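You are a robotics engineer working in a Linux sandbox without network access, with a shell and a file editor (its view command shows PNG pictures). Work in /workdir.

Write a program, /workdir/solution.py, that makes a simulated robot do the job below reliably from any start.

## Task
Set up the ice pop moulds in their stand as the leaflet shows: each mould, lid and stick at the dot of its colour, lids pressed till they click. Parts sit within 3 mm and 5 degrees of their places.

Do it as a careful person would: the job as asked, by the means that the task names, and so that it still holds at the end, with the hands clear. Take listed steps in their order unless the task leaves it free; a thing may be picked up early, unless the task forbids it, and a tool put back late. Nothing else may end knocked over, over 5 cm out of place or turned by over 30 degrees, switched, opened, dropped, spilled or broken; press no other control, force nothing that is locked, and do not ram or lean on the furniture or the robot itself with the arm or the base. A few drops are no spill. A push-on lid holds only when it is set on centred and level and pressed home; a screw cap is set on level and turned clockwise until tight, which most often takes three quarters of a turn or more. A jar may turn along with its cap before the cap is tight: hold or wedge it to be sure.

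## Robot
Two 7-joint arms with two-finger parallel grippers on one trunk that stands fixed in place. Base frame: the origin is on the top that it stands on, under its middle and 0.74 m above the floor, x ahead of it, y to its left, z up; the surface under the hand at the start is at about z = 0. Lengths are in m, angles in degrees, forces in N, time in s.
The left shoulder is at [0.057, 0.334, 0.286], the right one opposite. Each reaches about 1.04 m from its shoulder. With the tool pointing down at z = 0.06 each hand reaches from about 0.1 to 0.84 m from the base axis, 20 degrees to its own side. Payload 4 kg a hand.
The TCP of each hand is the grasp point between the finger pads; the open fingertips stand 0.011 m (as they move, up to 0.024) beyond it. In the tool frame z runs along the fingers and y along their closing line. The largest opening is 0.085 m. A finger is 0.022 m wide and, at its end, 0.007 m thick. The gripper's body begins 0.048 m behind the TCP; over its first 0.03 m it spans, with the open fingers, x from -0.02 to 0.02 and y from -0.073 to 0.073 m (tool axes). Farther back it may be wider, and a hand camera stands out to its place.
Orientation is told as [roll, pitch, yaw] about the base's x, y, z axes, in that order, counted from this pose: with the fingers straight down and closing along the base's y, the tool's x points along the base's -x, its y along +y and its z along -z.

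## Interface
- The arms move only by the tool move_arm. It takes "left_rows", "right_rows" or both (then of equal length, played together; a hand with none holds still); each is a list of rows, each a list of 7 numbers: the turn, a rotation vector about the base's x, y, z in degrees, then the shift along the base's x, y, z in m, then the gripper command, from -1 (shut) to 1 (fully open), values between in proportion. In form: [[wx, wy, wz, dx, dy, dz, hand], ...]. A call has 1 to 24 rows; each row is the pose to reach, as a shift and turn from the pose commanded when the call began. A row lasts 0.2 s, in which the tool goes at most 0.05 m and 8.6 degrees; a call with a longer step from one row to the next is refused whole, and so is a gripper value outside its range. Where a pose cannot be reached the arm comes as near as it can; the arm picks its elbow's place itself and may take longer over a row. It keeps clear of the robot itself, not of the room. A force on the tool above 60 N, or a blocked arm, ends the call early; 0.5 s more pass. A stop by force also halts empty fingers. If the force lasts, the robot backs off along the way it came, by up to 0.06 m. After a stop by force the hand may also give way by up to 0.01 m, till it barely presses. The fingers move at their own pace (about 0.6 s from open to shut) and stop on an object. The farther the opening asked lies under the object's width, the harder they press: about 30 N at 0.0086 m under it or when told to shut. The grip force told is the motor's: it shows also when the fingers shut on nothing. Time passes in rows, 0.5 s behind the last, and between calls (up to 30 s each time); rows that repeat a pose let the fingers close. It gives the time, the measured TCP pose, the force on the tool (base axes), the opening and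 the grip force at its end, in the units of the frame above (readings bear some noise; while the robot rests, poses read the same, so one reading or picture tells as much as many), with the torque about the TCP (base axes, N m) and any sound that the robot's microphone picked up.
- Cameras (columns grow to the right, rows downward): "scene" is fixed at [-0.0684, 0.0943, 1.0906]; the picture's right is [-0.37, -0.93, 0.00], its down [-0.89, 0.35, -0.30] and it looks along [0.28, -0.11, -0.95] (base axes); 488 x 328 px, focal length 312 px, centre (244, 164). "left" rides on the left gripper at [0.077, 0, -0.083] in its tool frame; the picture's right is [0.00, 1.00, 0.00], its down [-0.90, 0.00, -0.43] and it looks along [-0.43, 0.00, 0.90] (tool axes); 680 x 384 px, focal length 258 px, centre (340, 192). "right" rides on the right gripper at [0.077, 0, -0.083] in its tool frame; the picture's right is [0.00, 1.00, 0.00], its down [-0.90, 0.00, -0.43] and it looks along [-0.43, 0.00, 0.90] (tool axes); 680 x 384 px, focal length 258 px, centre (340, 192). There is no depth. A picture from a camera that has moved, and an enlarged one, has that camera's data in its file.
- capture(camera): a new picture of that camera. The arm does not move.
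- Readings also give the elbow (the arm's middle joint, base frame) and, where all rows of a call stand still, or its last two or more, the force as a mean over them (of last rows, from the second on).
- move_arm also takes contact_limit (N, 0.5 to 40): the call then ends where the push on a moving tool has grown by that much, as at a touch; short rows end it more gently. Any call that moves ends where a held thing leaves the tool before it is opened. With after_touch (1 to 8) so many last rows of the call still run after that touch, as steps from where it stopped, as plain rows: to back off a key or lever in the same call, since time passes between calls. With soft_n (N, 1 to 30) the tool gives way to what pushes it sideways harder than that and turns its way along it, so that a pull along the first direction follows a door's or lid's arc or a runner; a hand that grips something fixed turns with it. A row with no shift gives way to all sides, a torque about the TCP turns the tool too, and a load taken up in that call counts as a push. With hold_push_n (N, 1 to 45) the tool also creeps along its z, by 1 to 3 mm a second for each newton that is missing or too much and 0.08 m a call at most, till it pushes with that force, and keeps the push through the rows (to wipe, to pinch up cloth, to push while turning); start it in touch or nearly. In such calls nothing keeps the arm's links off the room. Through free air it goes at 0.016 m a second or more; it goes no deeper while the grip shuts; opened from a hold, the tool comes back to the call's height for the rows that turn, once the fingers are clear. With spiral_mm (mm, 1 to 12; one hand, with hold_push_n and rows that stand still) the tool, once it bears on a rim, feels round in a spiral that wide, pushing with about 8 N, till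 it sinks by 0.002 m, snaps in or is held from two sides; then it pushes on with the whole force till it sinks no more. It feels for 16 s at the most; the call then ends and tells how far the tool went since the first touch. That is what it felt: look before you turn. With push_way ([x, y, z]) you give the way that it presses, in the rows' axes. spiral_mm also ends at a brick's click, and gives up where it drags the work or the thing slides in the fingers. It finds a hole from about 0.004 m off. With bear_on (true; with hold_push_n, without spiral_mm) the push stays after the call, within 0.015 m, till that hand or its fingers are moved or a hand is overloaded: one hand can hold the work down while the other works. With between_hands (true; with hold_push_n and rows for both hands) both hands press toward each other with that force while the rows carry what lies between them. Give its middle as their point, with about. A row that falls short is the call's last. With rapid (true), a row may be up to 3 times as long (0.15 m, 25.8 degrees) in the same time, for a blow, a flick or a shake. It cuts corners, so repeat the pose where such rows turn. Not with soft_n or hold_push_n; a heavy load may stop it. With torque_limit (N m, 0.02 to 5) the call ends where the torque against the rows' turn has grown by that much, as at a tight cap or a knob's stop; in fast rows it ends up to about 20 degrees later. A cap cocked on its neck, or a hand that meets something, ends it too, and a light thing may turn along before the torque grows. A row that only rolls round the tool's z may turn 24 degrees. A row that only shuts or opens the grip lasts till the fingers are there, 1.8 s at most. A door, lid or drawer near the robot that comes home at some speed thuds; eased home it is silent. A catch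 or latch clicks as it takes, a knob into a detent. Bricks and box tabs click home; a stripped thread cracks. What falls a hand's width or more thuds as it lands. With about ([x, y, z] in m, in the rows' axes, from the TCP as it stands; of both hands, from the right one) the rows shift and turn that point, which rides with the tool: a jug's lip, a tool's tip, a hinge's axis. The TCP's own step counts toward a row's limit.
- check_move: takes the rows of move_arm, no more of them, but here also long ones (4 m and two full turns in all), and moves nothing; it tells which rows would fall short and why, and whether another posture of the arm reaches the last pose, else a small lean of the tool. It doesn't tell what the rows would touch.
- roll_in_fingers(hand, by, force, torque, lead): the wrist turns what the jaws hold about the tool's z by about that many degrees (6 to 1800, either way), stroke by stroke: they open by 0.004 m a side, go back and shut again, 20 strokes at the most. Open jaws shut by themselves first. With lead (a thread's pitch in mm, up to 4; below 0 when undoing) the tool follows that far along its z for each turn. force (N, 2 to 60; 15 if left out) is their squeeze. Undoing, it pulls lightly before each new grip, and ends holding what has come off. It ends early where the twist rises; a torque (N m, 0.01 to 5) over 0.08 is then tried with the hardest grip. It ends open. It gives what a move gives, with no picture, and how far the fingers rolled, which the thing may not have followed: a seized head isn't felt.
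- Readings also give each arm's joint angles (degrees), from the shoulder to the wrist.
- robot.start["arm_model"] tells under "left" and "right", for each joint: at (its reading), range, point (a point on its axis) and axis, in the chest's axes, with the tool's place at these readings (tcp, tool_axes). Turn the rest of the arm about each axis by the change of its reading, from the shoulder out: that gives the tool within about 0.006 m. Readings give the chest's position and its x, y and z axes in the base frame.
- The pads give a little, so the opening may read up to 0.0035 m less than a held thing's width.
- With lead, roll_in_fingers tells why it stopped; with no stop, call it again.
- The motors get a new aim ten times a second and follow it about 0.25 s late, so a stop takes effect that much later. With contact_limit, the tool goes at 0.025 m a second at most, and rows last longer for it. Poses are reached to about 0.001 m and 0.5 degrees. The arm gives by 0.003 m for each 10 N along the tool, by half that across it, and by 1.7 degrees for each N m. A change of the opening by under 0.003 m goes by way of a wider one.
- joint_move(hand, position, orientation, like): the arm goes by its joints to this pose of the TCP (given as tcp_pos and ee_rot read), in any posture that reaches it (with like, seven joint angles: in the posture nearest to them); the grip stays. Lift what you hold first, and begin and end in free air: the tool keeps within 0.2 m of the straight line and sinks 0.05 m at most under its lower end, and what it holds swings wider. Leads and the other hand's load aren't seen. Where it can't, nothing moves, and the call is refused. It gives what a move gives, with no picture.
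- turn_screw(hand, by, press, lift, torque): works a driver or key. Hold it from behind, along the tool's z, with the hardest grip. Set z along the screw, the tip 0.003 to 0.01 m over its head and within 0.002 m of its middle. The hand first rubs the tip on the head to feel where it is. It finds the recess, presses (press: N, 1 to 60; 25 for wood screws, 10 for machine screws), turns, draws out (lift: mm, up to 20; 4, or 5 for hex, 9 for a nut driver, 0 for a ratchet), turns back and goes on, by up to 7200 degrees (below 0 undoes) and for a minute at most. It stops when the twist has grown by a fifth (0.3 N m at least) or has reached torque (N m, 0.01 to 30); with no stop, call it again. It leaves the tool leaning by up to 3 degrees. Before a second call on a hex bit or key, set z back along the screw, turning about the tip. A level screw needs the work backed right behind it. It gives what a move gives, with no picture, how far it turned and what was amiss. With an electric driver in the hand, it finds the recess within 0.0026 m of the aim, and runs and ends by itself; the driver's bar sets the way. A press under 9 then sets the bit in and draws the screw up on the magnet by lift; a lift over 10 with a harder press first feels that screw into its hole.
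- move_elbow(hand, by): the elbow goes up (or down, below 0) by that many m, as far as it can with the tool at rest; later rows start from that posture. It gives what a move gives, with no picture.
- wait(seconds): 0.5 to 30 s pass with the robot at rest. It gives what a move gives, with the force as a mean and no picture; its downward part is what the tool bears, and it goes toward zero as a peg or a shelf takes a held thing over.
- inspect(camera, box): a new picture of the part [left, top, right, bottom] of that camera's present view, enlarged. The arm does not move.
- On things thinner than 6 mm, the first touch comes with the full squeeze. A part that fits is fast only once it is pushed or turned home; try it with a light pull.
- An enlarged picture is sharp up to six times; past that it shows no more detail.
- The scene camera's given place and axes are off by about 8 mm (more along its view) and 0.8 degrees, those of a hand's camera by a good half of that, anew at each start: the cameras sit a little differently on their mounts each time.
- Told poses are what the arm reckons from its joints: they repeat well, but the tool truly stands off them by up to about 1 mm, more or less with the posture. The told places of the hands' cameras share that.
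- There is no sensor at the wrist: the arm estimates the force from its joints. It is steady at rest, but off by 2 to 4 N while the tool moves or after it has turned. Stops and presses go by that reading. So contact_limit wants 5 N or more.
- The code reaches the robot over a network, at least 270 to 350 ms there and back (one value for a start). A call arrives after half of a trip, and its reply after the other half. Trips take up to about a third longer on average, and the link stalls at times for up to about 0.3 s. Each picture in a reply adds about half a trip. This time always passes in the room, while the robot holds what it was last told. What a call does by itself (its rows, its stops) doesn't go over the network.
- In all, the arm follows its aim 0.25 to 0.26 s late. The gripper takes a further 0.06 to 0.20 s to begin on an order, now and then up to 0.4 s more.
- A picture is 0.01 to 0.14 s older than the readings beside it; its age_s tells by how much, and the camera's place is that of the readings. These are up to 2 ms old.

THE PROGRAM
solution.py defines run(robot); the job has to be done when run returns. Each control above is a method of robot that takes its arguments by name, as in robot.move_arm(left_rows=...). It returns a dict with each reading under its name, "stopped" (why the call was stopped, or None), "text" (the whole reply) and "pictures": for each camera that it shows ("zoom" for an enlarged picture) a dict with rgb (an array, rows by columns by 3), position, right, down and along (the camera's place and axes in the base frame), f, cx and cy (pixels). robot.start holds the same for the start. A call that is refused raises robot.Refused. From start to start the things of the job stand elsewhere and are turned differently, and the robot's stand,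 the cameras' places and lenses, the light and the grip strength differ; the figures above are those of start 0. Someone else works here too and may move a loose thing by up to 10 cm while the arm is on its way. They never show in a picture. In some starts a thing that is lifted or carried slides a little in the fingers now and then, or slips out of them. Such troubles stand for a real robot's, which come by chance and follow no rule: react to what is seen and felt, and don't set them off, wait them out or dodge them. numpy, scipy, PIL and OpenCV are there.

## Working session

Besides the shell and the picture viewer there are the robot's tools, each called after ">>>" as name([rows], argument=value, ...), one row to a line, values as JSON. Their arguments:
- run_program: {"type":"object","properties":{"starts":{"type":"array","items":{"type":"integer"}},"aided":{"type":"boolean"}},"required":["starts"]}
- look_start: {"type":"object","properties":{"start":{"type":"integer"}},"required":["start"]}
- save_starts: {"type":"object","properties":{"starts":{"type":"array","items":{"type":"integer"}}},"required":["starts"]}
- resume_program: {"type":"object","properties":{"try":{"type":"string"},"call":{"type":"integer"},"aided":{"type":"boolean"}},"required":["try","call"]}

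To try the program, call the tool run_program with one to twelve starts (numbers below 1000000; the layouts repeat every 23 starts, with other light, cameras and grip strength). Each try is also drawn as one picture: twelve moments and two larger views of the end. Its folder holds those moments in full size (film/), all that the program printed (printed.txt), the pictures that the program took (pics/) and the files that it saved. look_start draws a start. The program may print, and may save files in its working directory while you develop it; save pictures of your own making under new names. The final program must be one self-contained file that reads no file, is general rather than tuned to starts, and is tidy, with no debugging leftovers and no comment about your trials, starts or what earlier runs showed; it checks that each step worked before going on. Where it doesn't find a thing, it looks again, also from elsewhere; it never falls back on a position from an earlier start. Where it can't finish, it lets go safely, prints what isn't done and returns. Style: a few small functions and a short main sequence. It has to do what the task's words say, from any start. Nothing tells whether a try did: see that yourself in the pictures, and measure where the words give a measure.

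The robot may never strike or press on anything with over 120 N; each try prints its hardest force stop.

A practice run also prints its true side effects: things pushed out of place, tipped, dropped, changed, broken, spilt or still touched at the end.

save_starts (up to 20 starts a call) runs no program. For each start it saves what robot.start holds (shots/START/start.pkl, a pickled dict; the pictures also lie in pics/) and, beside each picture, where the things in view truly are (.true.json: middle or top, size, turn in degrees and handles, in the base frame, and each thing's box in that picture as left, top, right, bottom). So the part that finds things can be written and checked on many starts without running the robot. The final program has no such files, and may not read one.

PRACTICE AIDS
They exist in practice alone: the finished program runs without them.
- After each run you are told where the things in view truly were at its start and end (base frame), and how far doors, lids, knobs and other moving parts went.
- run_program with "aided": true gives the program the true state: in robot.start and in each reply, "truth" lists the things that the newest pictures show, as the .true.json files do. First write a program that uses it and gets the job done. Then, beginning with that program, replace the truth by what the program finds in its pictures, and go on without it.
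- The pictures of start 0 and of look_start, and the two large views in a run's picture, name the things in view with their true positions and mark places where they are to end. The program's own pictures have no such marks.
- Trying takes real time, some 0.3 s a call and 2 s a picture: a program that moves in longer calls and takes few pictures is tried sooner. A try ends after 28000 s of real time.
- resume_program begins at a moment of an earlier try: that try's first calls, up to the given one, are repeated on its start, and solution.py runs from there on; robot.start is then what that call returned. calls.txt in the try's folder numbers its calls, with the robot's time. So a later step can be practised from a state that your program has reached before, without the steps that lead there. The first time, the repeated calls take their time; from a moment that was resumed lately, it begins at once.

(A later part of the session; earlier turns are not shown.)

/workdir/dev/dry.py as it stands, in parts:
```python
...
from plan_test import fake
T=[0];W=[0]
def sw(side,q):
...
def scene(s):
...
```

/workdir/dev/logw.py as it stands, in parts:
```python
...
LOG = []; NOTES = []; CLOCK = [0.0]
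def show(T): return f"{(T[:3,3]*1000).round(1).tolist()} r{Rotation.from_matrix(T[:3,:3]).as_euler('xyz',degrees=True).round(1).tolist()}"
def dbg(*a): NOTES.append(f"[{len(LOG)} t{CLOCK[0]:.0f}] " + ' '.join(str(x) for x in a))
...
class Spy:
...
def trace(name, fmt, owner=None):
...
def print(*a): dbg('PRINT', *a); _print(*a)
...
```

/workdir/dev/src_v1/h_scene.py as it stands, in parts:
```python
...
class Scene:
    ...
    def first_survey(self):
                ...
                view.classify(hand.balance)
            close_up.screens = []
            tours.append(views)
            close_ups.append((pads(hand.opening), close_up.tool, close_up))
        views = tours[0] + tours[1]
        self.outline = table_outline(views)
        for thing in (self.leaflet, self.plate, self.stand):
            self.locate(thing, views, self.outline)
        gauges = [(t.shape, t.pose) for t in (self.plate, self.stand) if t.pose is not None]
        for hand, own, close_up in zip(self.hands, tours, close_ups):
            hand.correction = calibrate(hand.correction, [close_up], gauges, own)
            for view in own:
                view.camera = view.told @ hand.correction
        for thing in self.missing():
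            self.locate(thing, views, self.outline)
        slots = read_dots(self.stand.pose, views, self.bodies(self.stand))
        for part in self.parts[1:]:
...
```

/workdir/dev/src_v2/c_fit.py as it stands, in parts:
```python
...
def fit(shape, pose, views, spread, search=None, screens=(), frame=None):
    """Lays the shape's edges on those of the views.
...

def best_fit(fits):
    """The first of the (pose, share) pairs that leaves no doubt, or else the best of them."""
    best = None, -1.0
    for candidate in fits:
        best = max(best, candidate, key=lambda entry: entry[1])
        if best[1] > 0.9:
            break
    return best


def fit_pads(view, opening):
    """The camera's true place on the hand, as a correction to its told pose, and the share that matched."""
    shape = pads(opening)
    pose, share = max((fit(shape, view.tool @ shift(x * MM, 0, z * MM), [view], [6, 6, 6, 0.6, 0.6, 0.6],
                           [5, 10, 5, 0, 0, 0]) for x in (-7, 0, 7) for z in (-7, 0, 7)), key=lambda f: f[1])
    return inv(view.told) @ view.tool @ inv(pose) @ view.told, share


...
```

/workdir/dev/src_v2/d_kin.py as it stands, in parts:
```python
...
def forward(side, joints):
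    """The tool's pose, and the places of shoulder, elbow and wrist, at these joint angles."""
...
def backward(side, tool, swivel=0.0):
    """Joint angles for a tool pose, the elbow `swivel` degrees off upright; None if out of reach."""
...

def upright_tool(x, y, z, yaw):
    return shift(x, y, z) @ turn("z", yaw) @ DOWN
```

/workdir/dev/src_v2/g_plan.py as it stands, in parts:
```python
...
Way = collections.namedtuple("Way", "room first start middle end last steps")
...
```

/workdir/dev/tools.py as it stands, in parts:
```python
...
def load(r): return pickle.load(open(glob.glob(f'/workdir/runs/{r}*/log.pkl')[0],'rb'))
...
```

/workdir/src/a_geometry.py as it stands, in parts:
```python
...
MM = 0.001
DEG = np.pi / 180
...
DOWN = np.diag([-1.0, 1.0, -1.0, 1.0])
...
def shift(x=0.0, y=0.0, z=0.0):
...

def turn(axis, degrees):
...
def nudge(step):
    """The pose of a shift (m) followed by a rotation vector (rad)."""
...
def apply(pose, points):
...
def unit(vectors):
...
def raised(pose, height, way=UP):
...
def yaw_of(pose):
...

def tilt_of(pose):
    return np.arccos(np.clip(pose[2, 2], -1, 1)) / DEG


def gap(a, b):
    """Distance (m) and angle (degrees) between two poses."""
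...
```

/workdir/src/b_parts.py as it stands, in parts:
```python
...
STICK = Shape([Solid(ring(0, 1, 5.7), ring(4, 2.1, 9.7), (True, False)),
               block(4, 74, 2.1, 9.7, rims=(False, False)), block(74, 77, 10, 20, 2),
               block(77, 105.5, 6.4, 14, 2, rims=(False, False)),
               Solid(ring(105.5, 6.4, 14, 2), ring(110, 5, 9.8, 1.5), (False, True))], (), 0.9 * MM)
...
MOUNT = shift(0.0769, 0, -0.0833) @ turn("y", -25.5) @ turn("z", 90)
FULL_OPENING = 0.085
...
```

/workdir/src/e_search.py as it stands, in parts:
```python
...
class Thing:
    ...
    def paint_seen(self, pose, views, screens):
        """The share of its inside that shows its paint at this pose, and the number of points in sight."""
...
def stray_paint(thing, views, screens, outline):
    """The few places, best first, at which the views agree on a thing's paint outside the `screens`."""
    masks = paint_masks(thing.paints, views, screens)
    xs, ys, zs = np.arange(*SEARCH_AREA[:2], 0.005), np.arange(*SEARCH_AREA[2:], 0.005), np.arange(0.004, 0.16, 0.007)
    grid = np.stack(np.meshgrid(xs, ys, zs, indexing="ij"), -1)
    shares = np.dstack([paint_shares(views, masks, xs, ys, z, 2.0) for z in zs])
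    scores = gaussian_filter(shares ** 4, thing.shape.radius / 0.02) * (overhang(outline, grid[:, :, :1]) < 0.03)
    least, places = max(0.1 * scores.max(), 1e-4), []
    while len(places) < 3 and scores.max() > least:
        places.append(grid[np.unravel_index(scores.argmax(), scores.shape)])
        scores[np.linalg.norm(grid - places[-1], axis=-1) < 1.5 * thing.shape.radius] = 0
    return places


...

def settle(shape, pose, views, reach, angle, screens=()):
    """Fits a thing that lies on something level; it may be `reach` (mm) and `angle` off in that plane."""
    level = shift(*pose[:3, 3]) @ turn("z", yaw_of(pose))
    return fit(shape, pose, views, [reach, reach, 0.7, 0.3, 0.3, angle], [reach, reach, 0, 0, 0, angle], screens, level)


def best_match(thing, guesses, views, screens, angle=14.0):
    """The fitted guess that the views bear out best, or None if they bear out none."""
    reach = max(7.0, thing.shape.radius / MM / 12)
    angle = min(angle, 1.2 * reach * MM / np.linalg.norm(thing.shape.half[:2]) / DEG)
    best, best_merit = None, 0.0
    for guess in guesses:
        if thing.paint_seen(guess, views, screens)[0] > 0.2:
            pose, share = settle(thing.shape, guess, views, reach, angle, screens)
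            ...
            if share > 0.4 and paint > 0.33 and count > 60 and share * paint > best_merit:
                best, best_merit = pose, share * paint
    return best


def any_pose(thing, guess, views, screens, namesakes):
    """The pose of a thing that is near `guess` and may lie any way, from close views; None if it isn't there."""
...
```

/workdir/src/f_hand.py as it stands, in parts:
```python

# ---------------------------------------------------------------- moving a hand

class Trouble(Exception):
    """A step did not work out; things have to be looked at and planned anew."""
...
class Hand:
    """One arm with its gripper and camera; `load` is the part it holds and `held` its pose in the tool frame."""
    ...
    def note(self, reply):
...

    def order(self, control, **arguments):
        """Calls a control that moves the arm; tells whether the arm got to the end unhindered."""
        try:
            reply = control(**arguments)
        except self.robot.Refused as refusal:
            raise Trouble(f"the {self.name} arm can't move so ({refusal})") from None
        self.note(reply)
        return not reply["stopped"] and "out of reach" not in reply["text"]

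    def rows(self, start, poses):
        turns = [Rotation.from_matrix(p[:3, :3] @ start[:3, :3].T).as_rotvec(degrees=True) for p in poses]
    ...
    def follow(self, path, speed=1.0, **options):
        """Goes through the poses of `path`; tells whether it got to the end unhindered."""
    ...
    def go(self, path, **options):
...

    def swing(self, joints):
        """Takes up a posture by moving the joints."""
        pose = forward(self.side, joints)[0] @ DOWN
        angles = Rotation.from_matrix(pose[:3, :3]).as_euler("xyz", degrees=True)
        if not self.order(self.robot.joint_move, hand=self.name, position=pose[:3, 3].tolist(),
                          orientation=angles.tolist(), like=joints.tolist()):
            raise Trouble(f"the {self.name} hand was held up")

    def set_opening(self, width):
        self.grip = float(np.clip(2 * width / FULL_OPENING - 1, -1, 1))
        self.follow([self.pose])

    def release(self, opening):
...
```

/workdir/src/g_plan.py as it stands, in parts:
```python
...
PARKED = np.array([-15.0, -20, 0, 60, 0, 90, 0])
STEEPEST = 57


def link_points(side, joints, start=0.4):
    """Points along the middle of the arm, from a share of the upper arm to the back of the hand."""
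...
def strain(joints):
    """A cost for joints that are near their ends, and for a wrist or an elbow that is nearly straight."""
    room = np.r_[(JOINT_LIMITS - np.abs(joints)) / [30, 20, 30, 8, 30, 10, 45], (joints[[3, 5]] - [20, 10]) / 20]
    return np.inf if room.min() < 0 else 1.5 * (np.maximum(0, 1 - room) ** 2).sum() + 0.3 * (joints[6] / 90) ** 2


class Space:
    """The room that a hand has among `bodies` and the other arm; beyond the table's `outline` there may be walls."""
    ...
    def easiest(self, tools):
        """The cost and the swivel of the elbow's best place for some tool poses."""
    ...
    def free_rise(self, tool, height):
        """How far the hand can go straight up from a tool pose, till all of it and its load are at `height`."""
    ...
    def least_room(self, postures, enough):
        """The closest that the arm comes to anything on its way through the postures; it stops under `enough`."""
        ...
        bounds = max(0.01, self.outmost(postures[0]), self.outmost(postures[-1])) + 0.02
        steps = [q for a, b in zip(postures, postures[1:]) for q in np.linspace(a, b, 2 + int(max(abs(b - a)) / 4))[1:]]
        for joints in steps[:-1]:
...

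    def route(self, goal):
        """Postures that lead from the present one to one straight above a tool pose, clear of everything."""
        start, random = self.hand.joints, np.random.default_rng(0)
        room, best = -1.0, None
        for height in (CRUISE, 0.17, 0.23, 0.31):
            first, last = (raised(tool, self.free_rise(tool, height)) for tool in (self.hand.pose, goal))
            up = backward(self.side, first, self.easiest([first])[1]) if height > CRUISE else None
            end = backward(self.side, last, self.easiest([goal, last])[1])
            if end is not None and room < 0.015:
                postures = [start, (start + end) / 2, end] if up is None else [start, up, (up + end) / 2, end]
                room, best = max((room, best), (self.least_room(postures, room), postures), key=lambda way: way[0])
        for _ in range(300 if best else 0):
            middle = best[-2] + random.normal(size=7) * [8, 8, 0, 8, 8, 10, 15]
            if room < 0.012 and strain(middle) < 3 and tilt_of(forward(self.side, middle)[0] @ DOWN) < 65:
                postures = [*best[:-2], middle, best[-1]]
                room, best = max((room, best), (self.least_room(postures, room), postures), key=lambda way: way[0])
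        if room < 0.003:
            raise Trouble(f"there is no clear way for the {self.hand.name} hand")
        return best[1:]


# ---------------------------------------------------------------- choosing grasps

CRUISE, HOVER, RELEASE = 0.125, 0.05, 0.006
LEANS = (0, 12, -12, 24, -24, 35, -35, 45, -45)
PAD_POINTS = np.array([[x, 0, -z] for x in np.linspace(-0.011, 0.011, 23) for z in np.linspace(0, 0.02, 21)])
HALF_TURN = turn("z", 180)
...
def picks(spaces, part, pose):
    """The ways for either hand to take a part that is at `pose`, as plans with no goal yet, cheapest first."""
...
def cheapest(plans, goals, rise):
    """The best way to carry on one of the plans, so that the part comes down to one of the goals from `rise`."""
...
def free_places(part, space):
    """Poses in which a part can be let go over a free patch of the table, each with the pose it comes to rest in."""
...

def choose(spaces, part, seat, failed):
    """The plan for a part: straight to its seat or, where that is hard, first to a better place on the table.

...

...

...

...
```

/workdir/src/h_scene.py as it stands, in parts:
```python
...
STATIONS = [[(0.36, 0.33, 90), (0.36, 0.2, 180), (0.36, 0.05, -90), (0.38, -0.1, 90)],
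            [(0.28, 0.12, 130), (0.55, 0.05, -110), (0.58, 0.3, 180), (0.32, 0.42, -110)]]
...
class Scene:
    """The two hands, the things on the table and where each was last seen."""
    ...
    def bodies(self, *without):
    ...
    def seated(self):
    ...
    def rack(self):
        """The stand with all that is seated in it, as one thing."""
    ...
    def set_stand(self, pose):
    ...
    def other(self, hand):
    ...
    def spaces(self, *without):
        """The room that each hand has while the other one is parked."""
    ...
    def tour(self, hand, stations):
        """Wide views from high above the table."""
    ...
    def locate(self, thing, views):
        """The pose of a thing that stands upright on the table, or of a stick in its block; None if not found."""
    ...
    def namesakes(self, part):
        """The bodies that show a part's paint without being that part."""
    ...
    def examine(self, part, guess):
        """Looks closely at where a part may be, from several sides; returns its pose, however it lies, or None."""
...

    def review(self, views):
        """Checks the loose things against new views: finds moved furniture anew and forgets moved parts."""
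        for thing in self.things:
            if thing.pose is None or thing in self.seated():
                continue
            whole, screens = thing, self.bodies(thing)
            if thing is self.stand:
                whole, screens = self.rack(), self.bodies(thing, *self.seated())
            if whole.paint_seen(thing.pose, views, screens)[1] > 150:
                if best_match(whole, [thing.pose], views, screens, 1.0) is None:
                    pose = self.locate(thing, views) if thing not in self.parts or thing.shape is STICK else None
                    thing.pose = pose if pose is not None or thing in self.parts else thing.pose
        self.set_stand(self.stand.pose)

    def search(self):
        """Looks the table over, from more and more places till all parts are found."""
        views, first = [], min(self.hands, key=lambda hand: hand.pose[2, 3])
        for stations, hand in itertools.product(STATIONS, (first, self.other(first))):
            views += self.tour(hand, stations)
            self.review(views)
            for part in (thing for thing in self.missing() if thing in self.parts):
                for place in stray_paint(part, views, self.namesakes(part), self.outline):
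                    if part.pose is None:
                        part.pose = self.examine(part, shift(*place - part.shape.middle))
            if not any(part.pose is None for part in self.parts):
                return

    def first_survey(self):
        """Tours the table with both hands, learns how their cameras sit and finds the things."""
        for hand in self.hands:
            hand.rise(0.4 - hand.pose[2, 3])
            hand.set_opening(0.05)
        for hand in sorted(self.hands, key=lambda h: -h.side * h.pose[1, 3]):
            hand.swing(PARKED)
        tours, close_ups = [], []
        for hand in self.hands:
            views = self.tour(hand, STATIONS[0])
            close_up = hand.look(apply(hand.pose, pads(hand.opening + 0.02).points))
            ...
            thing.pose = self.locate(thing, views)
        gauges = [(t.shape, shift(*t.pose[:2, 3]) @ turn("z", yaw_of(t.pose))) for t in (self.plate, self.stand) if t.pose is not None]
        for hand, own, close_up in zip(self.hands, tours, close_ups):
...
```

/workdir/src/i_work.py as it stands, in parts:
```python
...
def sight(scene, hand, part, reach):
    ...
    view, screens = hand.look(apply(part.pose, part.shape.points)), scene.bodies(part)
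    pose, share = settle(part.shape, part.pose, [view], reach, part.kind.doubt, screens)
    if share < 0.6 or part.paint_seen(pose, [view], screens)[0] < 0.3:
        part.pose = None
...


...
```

View /workdir/dev/a.png

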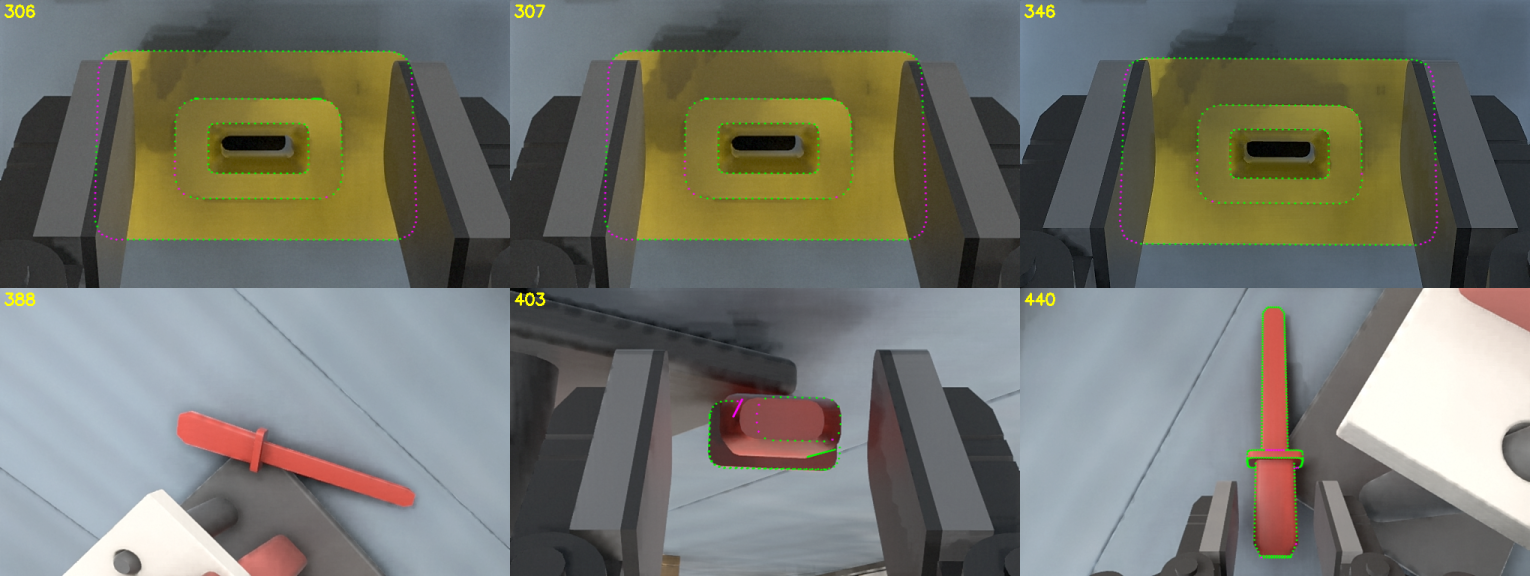

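```bash
cd /workdir && cat > dev/sub.py <<'E'
def sub(f,a,b):
    p='/workdir/src/'+f if '/' not in f else f
    s=open(p).read(); assert s.count(a)==1,(f,a,s.count(a)); open(p,'w').write(s.replace(a,b,1))
def between(f,a,b,new):
    p='/workdir/src/'+f if '/' not in f else f
    s=open(p).read(); i=s.index(a); j=s.index(b,i) if b else len(s); open(p,'w').write(s[:i]+new+s[j:])
E
cd dev && python3 - <<'E'
from sub import *
between('c_fit.py','def best_fit(','def fit_pads','''def best_fit(fits):
    """The first of the (pose, share) pairs, unless it leaves doubt and a later one is clearly better."""
    best, bar = None, -1.0
    for pose, share in fits:
        if share > bar:
            best, bar = (pose, share), share + (0.06 if best is None else 0.0)
        if best[1] > 0.9:
            break
    return best


''')
between('e_search.py','def settle(','def best_match','''def settle(shape, pose, views, reach, angle, screens=(), slack=1):
    """Fits a thing that lies on something level; it may be `reach` (mm) and `angle` off in that plane."""
    spread = [reach, reach, 0.7 * slack, 0.3 * slack, 0.3 * slack, angle]
    return fit(shape, pose, views, spread, [reach, reach, 0, 0, 0, angle], screens, levelled(pose, pose[2, 3]))


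''')
sub('e_search.py','''    """The fitted guess that the views bear out best, or None if they bear out none."""''','''    """The upright guess that the views bear out best, as fitted; None if they bear out none."""''')
sub('e_search.py','best, best_merit = pose, share * paint\n    return best\n\n\ndef any_pose','best, best_merit = levelled(pose, guess[2, 3]), share * paint\n    return best\n\n\ndef any_pose')
sub('e_search.py','thing.shape.radius / 0.02) *','thing.shape.radius / 0.02, mode="constant")\n    scores *=')
sub('a_geometry.py','def tilt_of(','''def levelled(pose, height):
    return shift(*pose[:2, 3], height) @ turn("z", yaw_of(pose))


def tilt_of(''')
sub('h_scene.py','shift(*t.pose[:2, 3]) @ turn("z", yaw_of(t.pose))) for t in (self.plate','t.pose) for t in (self.plate')
sub('i_work.py','''    pose, share = settle(part.shape, part.pose, [view], reach, part.kind.doubt, screens)
''','''    pose, share = best_fit(settle(part.shape, raised(part.pose, rise * MM), [view], reach, part.kind.doubt, screens, slack)
                           for rise, slack in ((0, 1), (0, 5), (2, 5), (-2, 5)))
''')
sub('f_hand.py','''        self.note(reply)
        return not''','''        self.note(reply)
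        if "left the tool" in (reply["stopped"] or ""):
            raise Trouble("it slipped out of the fingers")
        return not''')
between('f_hand.py','    def order(','        self.note(reply)\n        if','''    def order(self, control, **arguments):
        """Calls a control that moves the arm; tells whether the arm got to the end unhindered."""
        reply = control(**arguments)
''')
between('f_hand.py','    def swing(','    def set_opening','''    def swing(self, joints):
        """Takes up a posture by moving the joints or, if the robot won't, by leading the tool the same way."""
        pose = forward(self.side, joints)[0] @ DOWN
        angles = Rotation.from_matrix(pose[:3, :3]).as_euler("xyz", degrees=True)
        try:
            if not self.order(self.robot.joint_move, hand=self.name, position=pose[:3, 3].tolist(),
                              orientation=angles.tolist(), like=joints.tolist()):
                raise Trouble(f"the {self.name} hand was held up")
        except self.robot.Refused:
            self.go([forward(self.side, step)[0] for step in joint_steps(self.joints, joints)], speed=0.6)

''')
sub('d_kin.py','def upright_tool','''def joint_steps(start, end):
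    return np.linspace(start, end, 2 + int(np.abs(end - start).max() / 4))[1:]


def upright_tool''')
sub('g_plan.py','''[q for a, b in zip(postures, postures[1:]) for q in np.linspace(a, b, 2 + int(max(abs(b - a)) / 4))[1:]]''','''np.vstack([joint_steps(start, end) for start, end in zip(postures, postures[1:])])''')
between('g_plan.py','    def route(','\n\n# ------','''    def route(self, goal):
        """Postures that lead from the present one to one straight above a tool pose, clear of everything."""
        start, random = self.hand.joints, np.random.default_rng(0)

        def better(way, postures):
            detour = np.abs(np.diff(postures, axis=0)).sum() - np.abs(postures[-1] - start).sum()
            price = 0.03 * MM * detour + MM * (len(postures) - 3)
            room = self.least_room(postures, way.merit + price)
            return max(way, Way(postures, room, room - price), key=lambda each: each.merit)

        way = Way(None, -1.0, -1.0)
        for height in (CRUISE, 0.17, 0.23, 0.31):
            if way.room < 0.012:
                first, last = (raised(tool, self.free_rise(tool, height)) for tool in (self.hand.pose, goal))
                up = backward(self.side, first, self.easiest([first])[1]) if height > CRUISE else None
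                end = backward(self.side, last, self.easiest([goal, last])[1])
                if end is not None:
                    way = better(way, [start, (start + end) / 2, end] if up is None else [start, up, (up + end) / 2, end])
        for _ in range(300 if way.postures else 0):
            middle = way.postures[-2] + random.normal(size=7) * [8, 8, 0, 8, 8, 10, 15]
            if way.room < 0.01 and strain(middle) < 3 and tilt_of(forward(self.side, middle)[0] @ DOWN) < 65:
                way = better(way, [*way.postures[:-2], middle, way.postures[-1]])
        if way.room < 0.003:
            raise Trouble(f"there is no clear way for the {self.hand.name} hand")
        return way.postures[1:]
''')
sub('g_plan.py','STEEPEST = 57\n','STEEPEST = 57\n\nWay = collections.namedtuple("Way", "postures room merit")\n')
sub('g_plan.py','''    """A cost for joints that are near their ends, and for a wrist or an elbow that is nearly straight."""''','''    """A cost for joints near their ends, for a wrist or an elbow that is nearly straight, and for reaching across."""''')
sub('g_plan.py','''    return np.inf if room.min() < 0 else 1.5 * (np.maximum(0, 1 - room) ** 2).sum() + 0.3 * (joints[6] / 90) ** 2''','''    cost = 1.5 * (np.maximum(0, 1 - room) ** 2).sum() + 0.3 * (joints[6] / 90) ** 2 + np.clip(joints[0] / 20 - 3, 0, 1)
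    return np.inf if room.min() < 0 else cost''')
between('g_plan.py','def choose(',None,'''def blindness(part, grasp):
    """A cost for a grasp in which the camera looks along the part, so that it hides where it is to go."""
    sight = unit((grasp.tool @ MOUNT)[:3, 3] - 2 * part.shape.middle)
    return 8 * max(0.0, 1 - np.arccos(sight[2]) / (22 * DEG))


def choose(spaces, part, seat, failed):
    """The plan for a part: straight to its seat or, where that is hard, first to a better place on the table.

    Also tells which of the two it is. Plans like the `failed` ones count as dearer.
    """
    def distrust(plan):
        alike = [gap(plan.grasp.tool, old.grasp.tool)[1] < 30 for old in failed if old.space.hand is plan.space.hand]
        return 0.5 * len(alike) + sum(alike)

    def to_seat(plans, extra):
        plans = [plan._replace(cost=plan.cost + extra(plan) + blindness(part, plan.grasp)) for plan in plans]
        return cheapest(plans, [seat, seat @ HALF_TURN], part.kind.depth + 0.035)

    def prospect(pose):
        plans = picks(spaces, part, pose)
        turned = [12 + plan.cost + max(0, tilt_of(plan.grasp.tool @ DOWN) - 35) / 8 for plan in plans]
        return min([to_seat(plans, lambda plan: 0).cost, *turned])

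    plans = [plan._replace(cost=plan.cost + distrust(plan) + 0.3 * (plan.space.hand.pose[2, 3] > 0.5))
             for plan in picks(spaces, part, part.pose)]
    best = direct = to_seat(plans, distrust)
    if direct.cost > 7:
        moves = [(cheapest(plans, [release], HOVER), rest) for release, rest in free_places(part, spaces[0])]
        for move, rest in sorted(moves, key=lambda entry: entry[0].cost + tilt_of(entry[1]) / 15)[:16]:
            if move.cost + 4 < best.cost:
                best = min(best, move._replace(cost=move.cost + 2 + prospect(rest)), key=lambda plan: plan.cost)
    if best.cost == np.inf:
        raise Trouble("no hand can get at it")
    return best, best is direct
''')
between('h_scene.py','    def review(','    def first_survey','''    def review(self, views):
        """Checks the loose things against new views: finds moved furniture anew and forgets moved parts."""
        for thing in self.things:
            whole, screens = thing, self.bodies(thing)
            if thing is self.stand:
                whole, screens = self.rack(), self.bodies(thing, *self.seated())
            if thing.pose is not None and thing not in self.seated():
                if whole.paint_seen(thing.pose, views, screens)[1] > 150 and not best_match(whole, [thing.pose], views, screens, 1.0) is not None:
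                    pose = None if thing in self.parts else self.locate(thing, views)
                    thing.pose = pose if pose is not None or thing in self.parts else thing.pose
        self.set_stand(self.stand.pose)

    def find(self, part, views):
        """The pose of a part that may have been moved or dropped; None if it isn't found."""
        upright = self.locate(part, views)
        if part.shape is STICK and upright is not None:
            return upright
        places = stray_paint(part, views, self.namesakes(part), self.outline)
        for guess in [upright] * (upright is not None) + [shift(*place - part.shape.middle) for place in places]:
            pose = self.examine(part, guess)
            if pose is not None:
                return pose
        return None

    def search(self):
        """Looks the table over, from more and more places till all parts are found."""
        views, first = [], min(self.hands, key=lambda hand: hand.pose[2, 3])
        for stations, hand in itertools.product(STATIONS, (first, self.other(first))):
            views += self.tour(hand, stations)
            self.review(views)
            for part in self.parts:
                if part.pose is None:
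                    part.pose = self.find(part, views)
            if not any(part.pose is None for part in self.parts):
                return

''')
sub('/workdir/dev/dry.py','class Robot' if 0 else 'T=[0];W=[0]','T=[0];W=[0]')
E
cat > drop.py <<'E'


# ==== development: deliberate drops
_swing, _travel, _fetch = Hand.swing, Scene.travel, fetch
DROP = dict(armed=False, done=set(), rnd=None)
def fetch(scene, part, plan):
    _fetch(scene, part, plan)
    if DROP['rnd'] is None: DROP['rnd'] = np.random.default_rng(int(abs(scene.stand.pose[0, 3]) * 1e6))
    DROP['armed'] = part.name not in DROP['done'] and DROP['rnd'].uniform() < CHANCE[part.name.split()[-1]]; DROP['done'].add(part.name)
def travel(self, hand, goal):
    if hand.load and DROP['armed']:
        DROP['armed'] = False
        space = Space(hand, self.bodies(), self.other(hand).joints, self.outline); hand.rise(space.free_rise(hand.pose, CRUISE))
        Q = [hand.joints, *space.route(goal)]; u = DROP['rnd'].uniform(0, 1.0) * (len(Q) - 1); i = int(u)
        for q in Q[1:i + 1]: hand.swing(q)
        hand.swing(Q[i] + (u - i) * (Q[i + 1] - Q[i]))
        dbg('DROP', hand.load.name, show(hand.pose @ hand.held))
        jerk = nudge(np.r_[DROP['rnd'].normal(size=2) * .012, 0, DROP['rnd'].normal(size=3) * .07])
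        hand.grip = float(np.clip(2 * (hand.opening + .012) / FULL_OPENING - 1, -1, 1)); hand.follow([hand.pose @ jerk, hand.pose @ jerk @ jerk], speed=.7); hand.set_opening(0)
        raise Trouble('dropped on purpose')
    _travel(self, hand, goal)
Scene.travel = travel
CHANCE = dict(plate=.25, mould=.3, lid=.3, stick=.3)
E
cd /workdir; cat >> dev/logw.py <<'E'
TRUTH = {}
_call = Spy.__getattr__
def _getattr(s, name):
    call = _call(s, name)
    def c(**kw):
        r = call(**kw)
        if name in ('capture', 'inspect'):
            for t in r.get('truth') or []: TRUTH[t['name']] = t
        LOG[-1][2].pop('truth', None)
        return r
    return c
Spy.__getattr__ = _getattr
def _tr(name):
    t = TRUTH.get({'plate': 'slotted plate'}.get(name, name))
    return None if t is None else f"{(np.array(t['centre'])*1000).round().tolist()} tilt {t.get('tilt')} yaw {t.get('yaw')}"
trace('examine', lambda r, s, t, g: f"   TRUE {_tr(t.name)} got {None if r is None else (apply(r, t.shape.middle)*1000).round().tolist()}", Scene)
E
python3 - <<'E'
import pickle
d=pickle.load(open('/workdir/runs/016_start11/log.pkl','rb'))
l=[x for x in d['log'] if x[0]=='inspect'][60][2]; print(type(l.get('truth'))); t=l['truth']; print(str(t)[:600])
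E
dev/build.sh dev/logw.py dev/drop.py; cd dev;  export OMP_NUM_THREADS=1 OPENBLAS_NUM_THREADS=1; (python3 dry.py "[2,8,15]" > /tmp/d0 2>&1 & python3 dry.py "[3,16,1]" > /tmp/d1 2>&1; wait); cat /tmp/d0 /tmp/d1 | sort -n
```

```text
<class 'list'>
[{'name': 'mould stand', 'centre': [0.266, -0.081, 0.043], 'size': [0.332, 0.092, 0.086], 'yaw': -98.0, 'tilt': 0, 'foot_top_z': [0.0, 0.086]}, {'name': 'slotted plate', 'centre': [0.271, -0.082, 0.079], 'size': [0.324, 0.058, 0.009], 'yaw': -98.0, 'tilt': 0, 'foot_top_z': [0.074, 0.083]}, {'name': 'red mould', 'centre': [0.287, 0.032, 0.053], 'size': [0.029, 0.05, 0.084], 'yaw': 82.0, 'tilt': 0, 'foot_top_z': [0.011, 0.095]}, {'name': 'red stick', 'centre': [0.424, -0.426, 0.06], 'size': [0.01, 0.02, 0.11], 'yaw': -89.0, 'tilt': 1, 'foot_top_z': [0.005, 0.115]}, {'name': 'orange mould', 'cent
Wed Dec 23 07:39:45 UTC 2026
1 [4, 4, 4, 4] 389 9.2 1 1 2 2 2 4 3 2 3 1 0 0 0 0 0
2 [4, 4, 4, 4] 359 4.4 1 1 2 1 3 1 2 4 1 0 0 0 1 0 1
3 [4, 4, 4, 4] 352 9.5 1 1 2 2 3 [blue mould no hand can get at it] 3 2 2 1 1 1 1 1 1
8 [4, 4, 4, 4] 384 10.5 1 1 2 1 2 2 1 9R38 1 4 0 0 0 0 0 0
15 [4, 4, 4, 4] 438 29.2 1 1 2 2 1 1 5 1 3 3 2 3 1 2 1
16 [4, 4, 4, 4] 361 9.2 1 1 3 2 2 1 4 6 [red lid there is no clear way for the right hand] 2 0 0 0 0 0 0
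```

```bash
cd /workdir; ls; ls dev; wc -l src/*.py solution.py; cat dev/drop.py
```

```text
__pycache__
dev
pics
runs
shots
solution.py
src
start0
a.png
b.png
ba.py
base0.py
build.sh
c1.py
cal0.pkl
cols.pkl
drop.py
dry.py
e1.py
e2.py
e3.py
e4.py
ev.py
f1.py
f2.py
f3.py
f4.py
f5.py
k1.py
layouts.png
logw.py
m0a.png
m0b.png
m1a.png
m1b.png
m2a.png
m2b.png
mont.py
nv.py
ov.py
p1.py
p2.py
p3.py
p4.py
p5.py
parts_param.py
plan_test.py
r1.py
r2.py
r3.py
r4.py
r5.py
r6.py
r7.py
replay.py
src_v1
src_v2
sub.py
t1.py
t15.py
t2.py
t3.py
t4.py
t5.py
t6.py
tools.py
truth.py
view.py
x1.py
x2.py
   184 src/a_geometry.py
    73 src/b_parts.py
   224 src/c_fit.py
    60 src/d_kin.py
   202 src/e_search.py
   117 src/f_hand.py
   264 src/g_plan.py
   204 src/h_scene.py
   218 src/i_work.py
  1657 solution.py
  3203 total


# ==== development: deliberate drops
_swing, _travel, _fetch = Hand.swing, Scene.travel, fetch
DROP = dict(armed=False, done=set(), rnd=None)
def fetch(scene, part, plan):
    _fetch(scene, part, plan)
    if DROP['rnd'] is None: DROP['rnd'] = np.random.default_rng(int(abs(scene.stand.pose[0, 3]) * 1e6))
    DROP['armed'] = part.name not in DROP['done'] and DROP['rnd'].uniform() < CHANCE[part.name.split()[-1]]; DROP['done'].add(part.name)
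def travel(self, hand, goal):
    if hand.load and DROP['armed']:
        DROP['armed'] = False
        space = Space(hand, self.bodies(), self.other(hand).joints, self.outline); hand.rise(space.free_rise(hand.pose, CRUISE))
        Q = [hand.joints, *space.route(goal)]; u = DROP['rnd'].uniform(0, 1.0) * (len(Q) - 1); i = int(u)
        for q in Q[1:i + 1]: hand.swing(q)
        hand.swing(Q[i] + (u - i) * (Q[i + 1] - Q[i]))
        dbg('DROP', hand.load.name, show(hand.pose @ hand.held))
        jerk = nudge(np.r_[DROP['rnd'].normal(size=2) * .012, 0, DROP['rnd'].normal(size=3) * .07])
        hand.grip = float(np.clip(2 * (hand.opening + .012) / FULL_OPENING - 1, -1, 1)); hand.follow([hand.pose @ jerk, hand.pose @ jerk @ jerk], speed=.7); hand.set_opening(0)
        raise Trouble('dropped on purpose')
    _travel(self, hand, goal)
Scene.travel = travel
CHANCE = dict(plate=.25, mould=.3, lid=.3, stick=.3)
```

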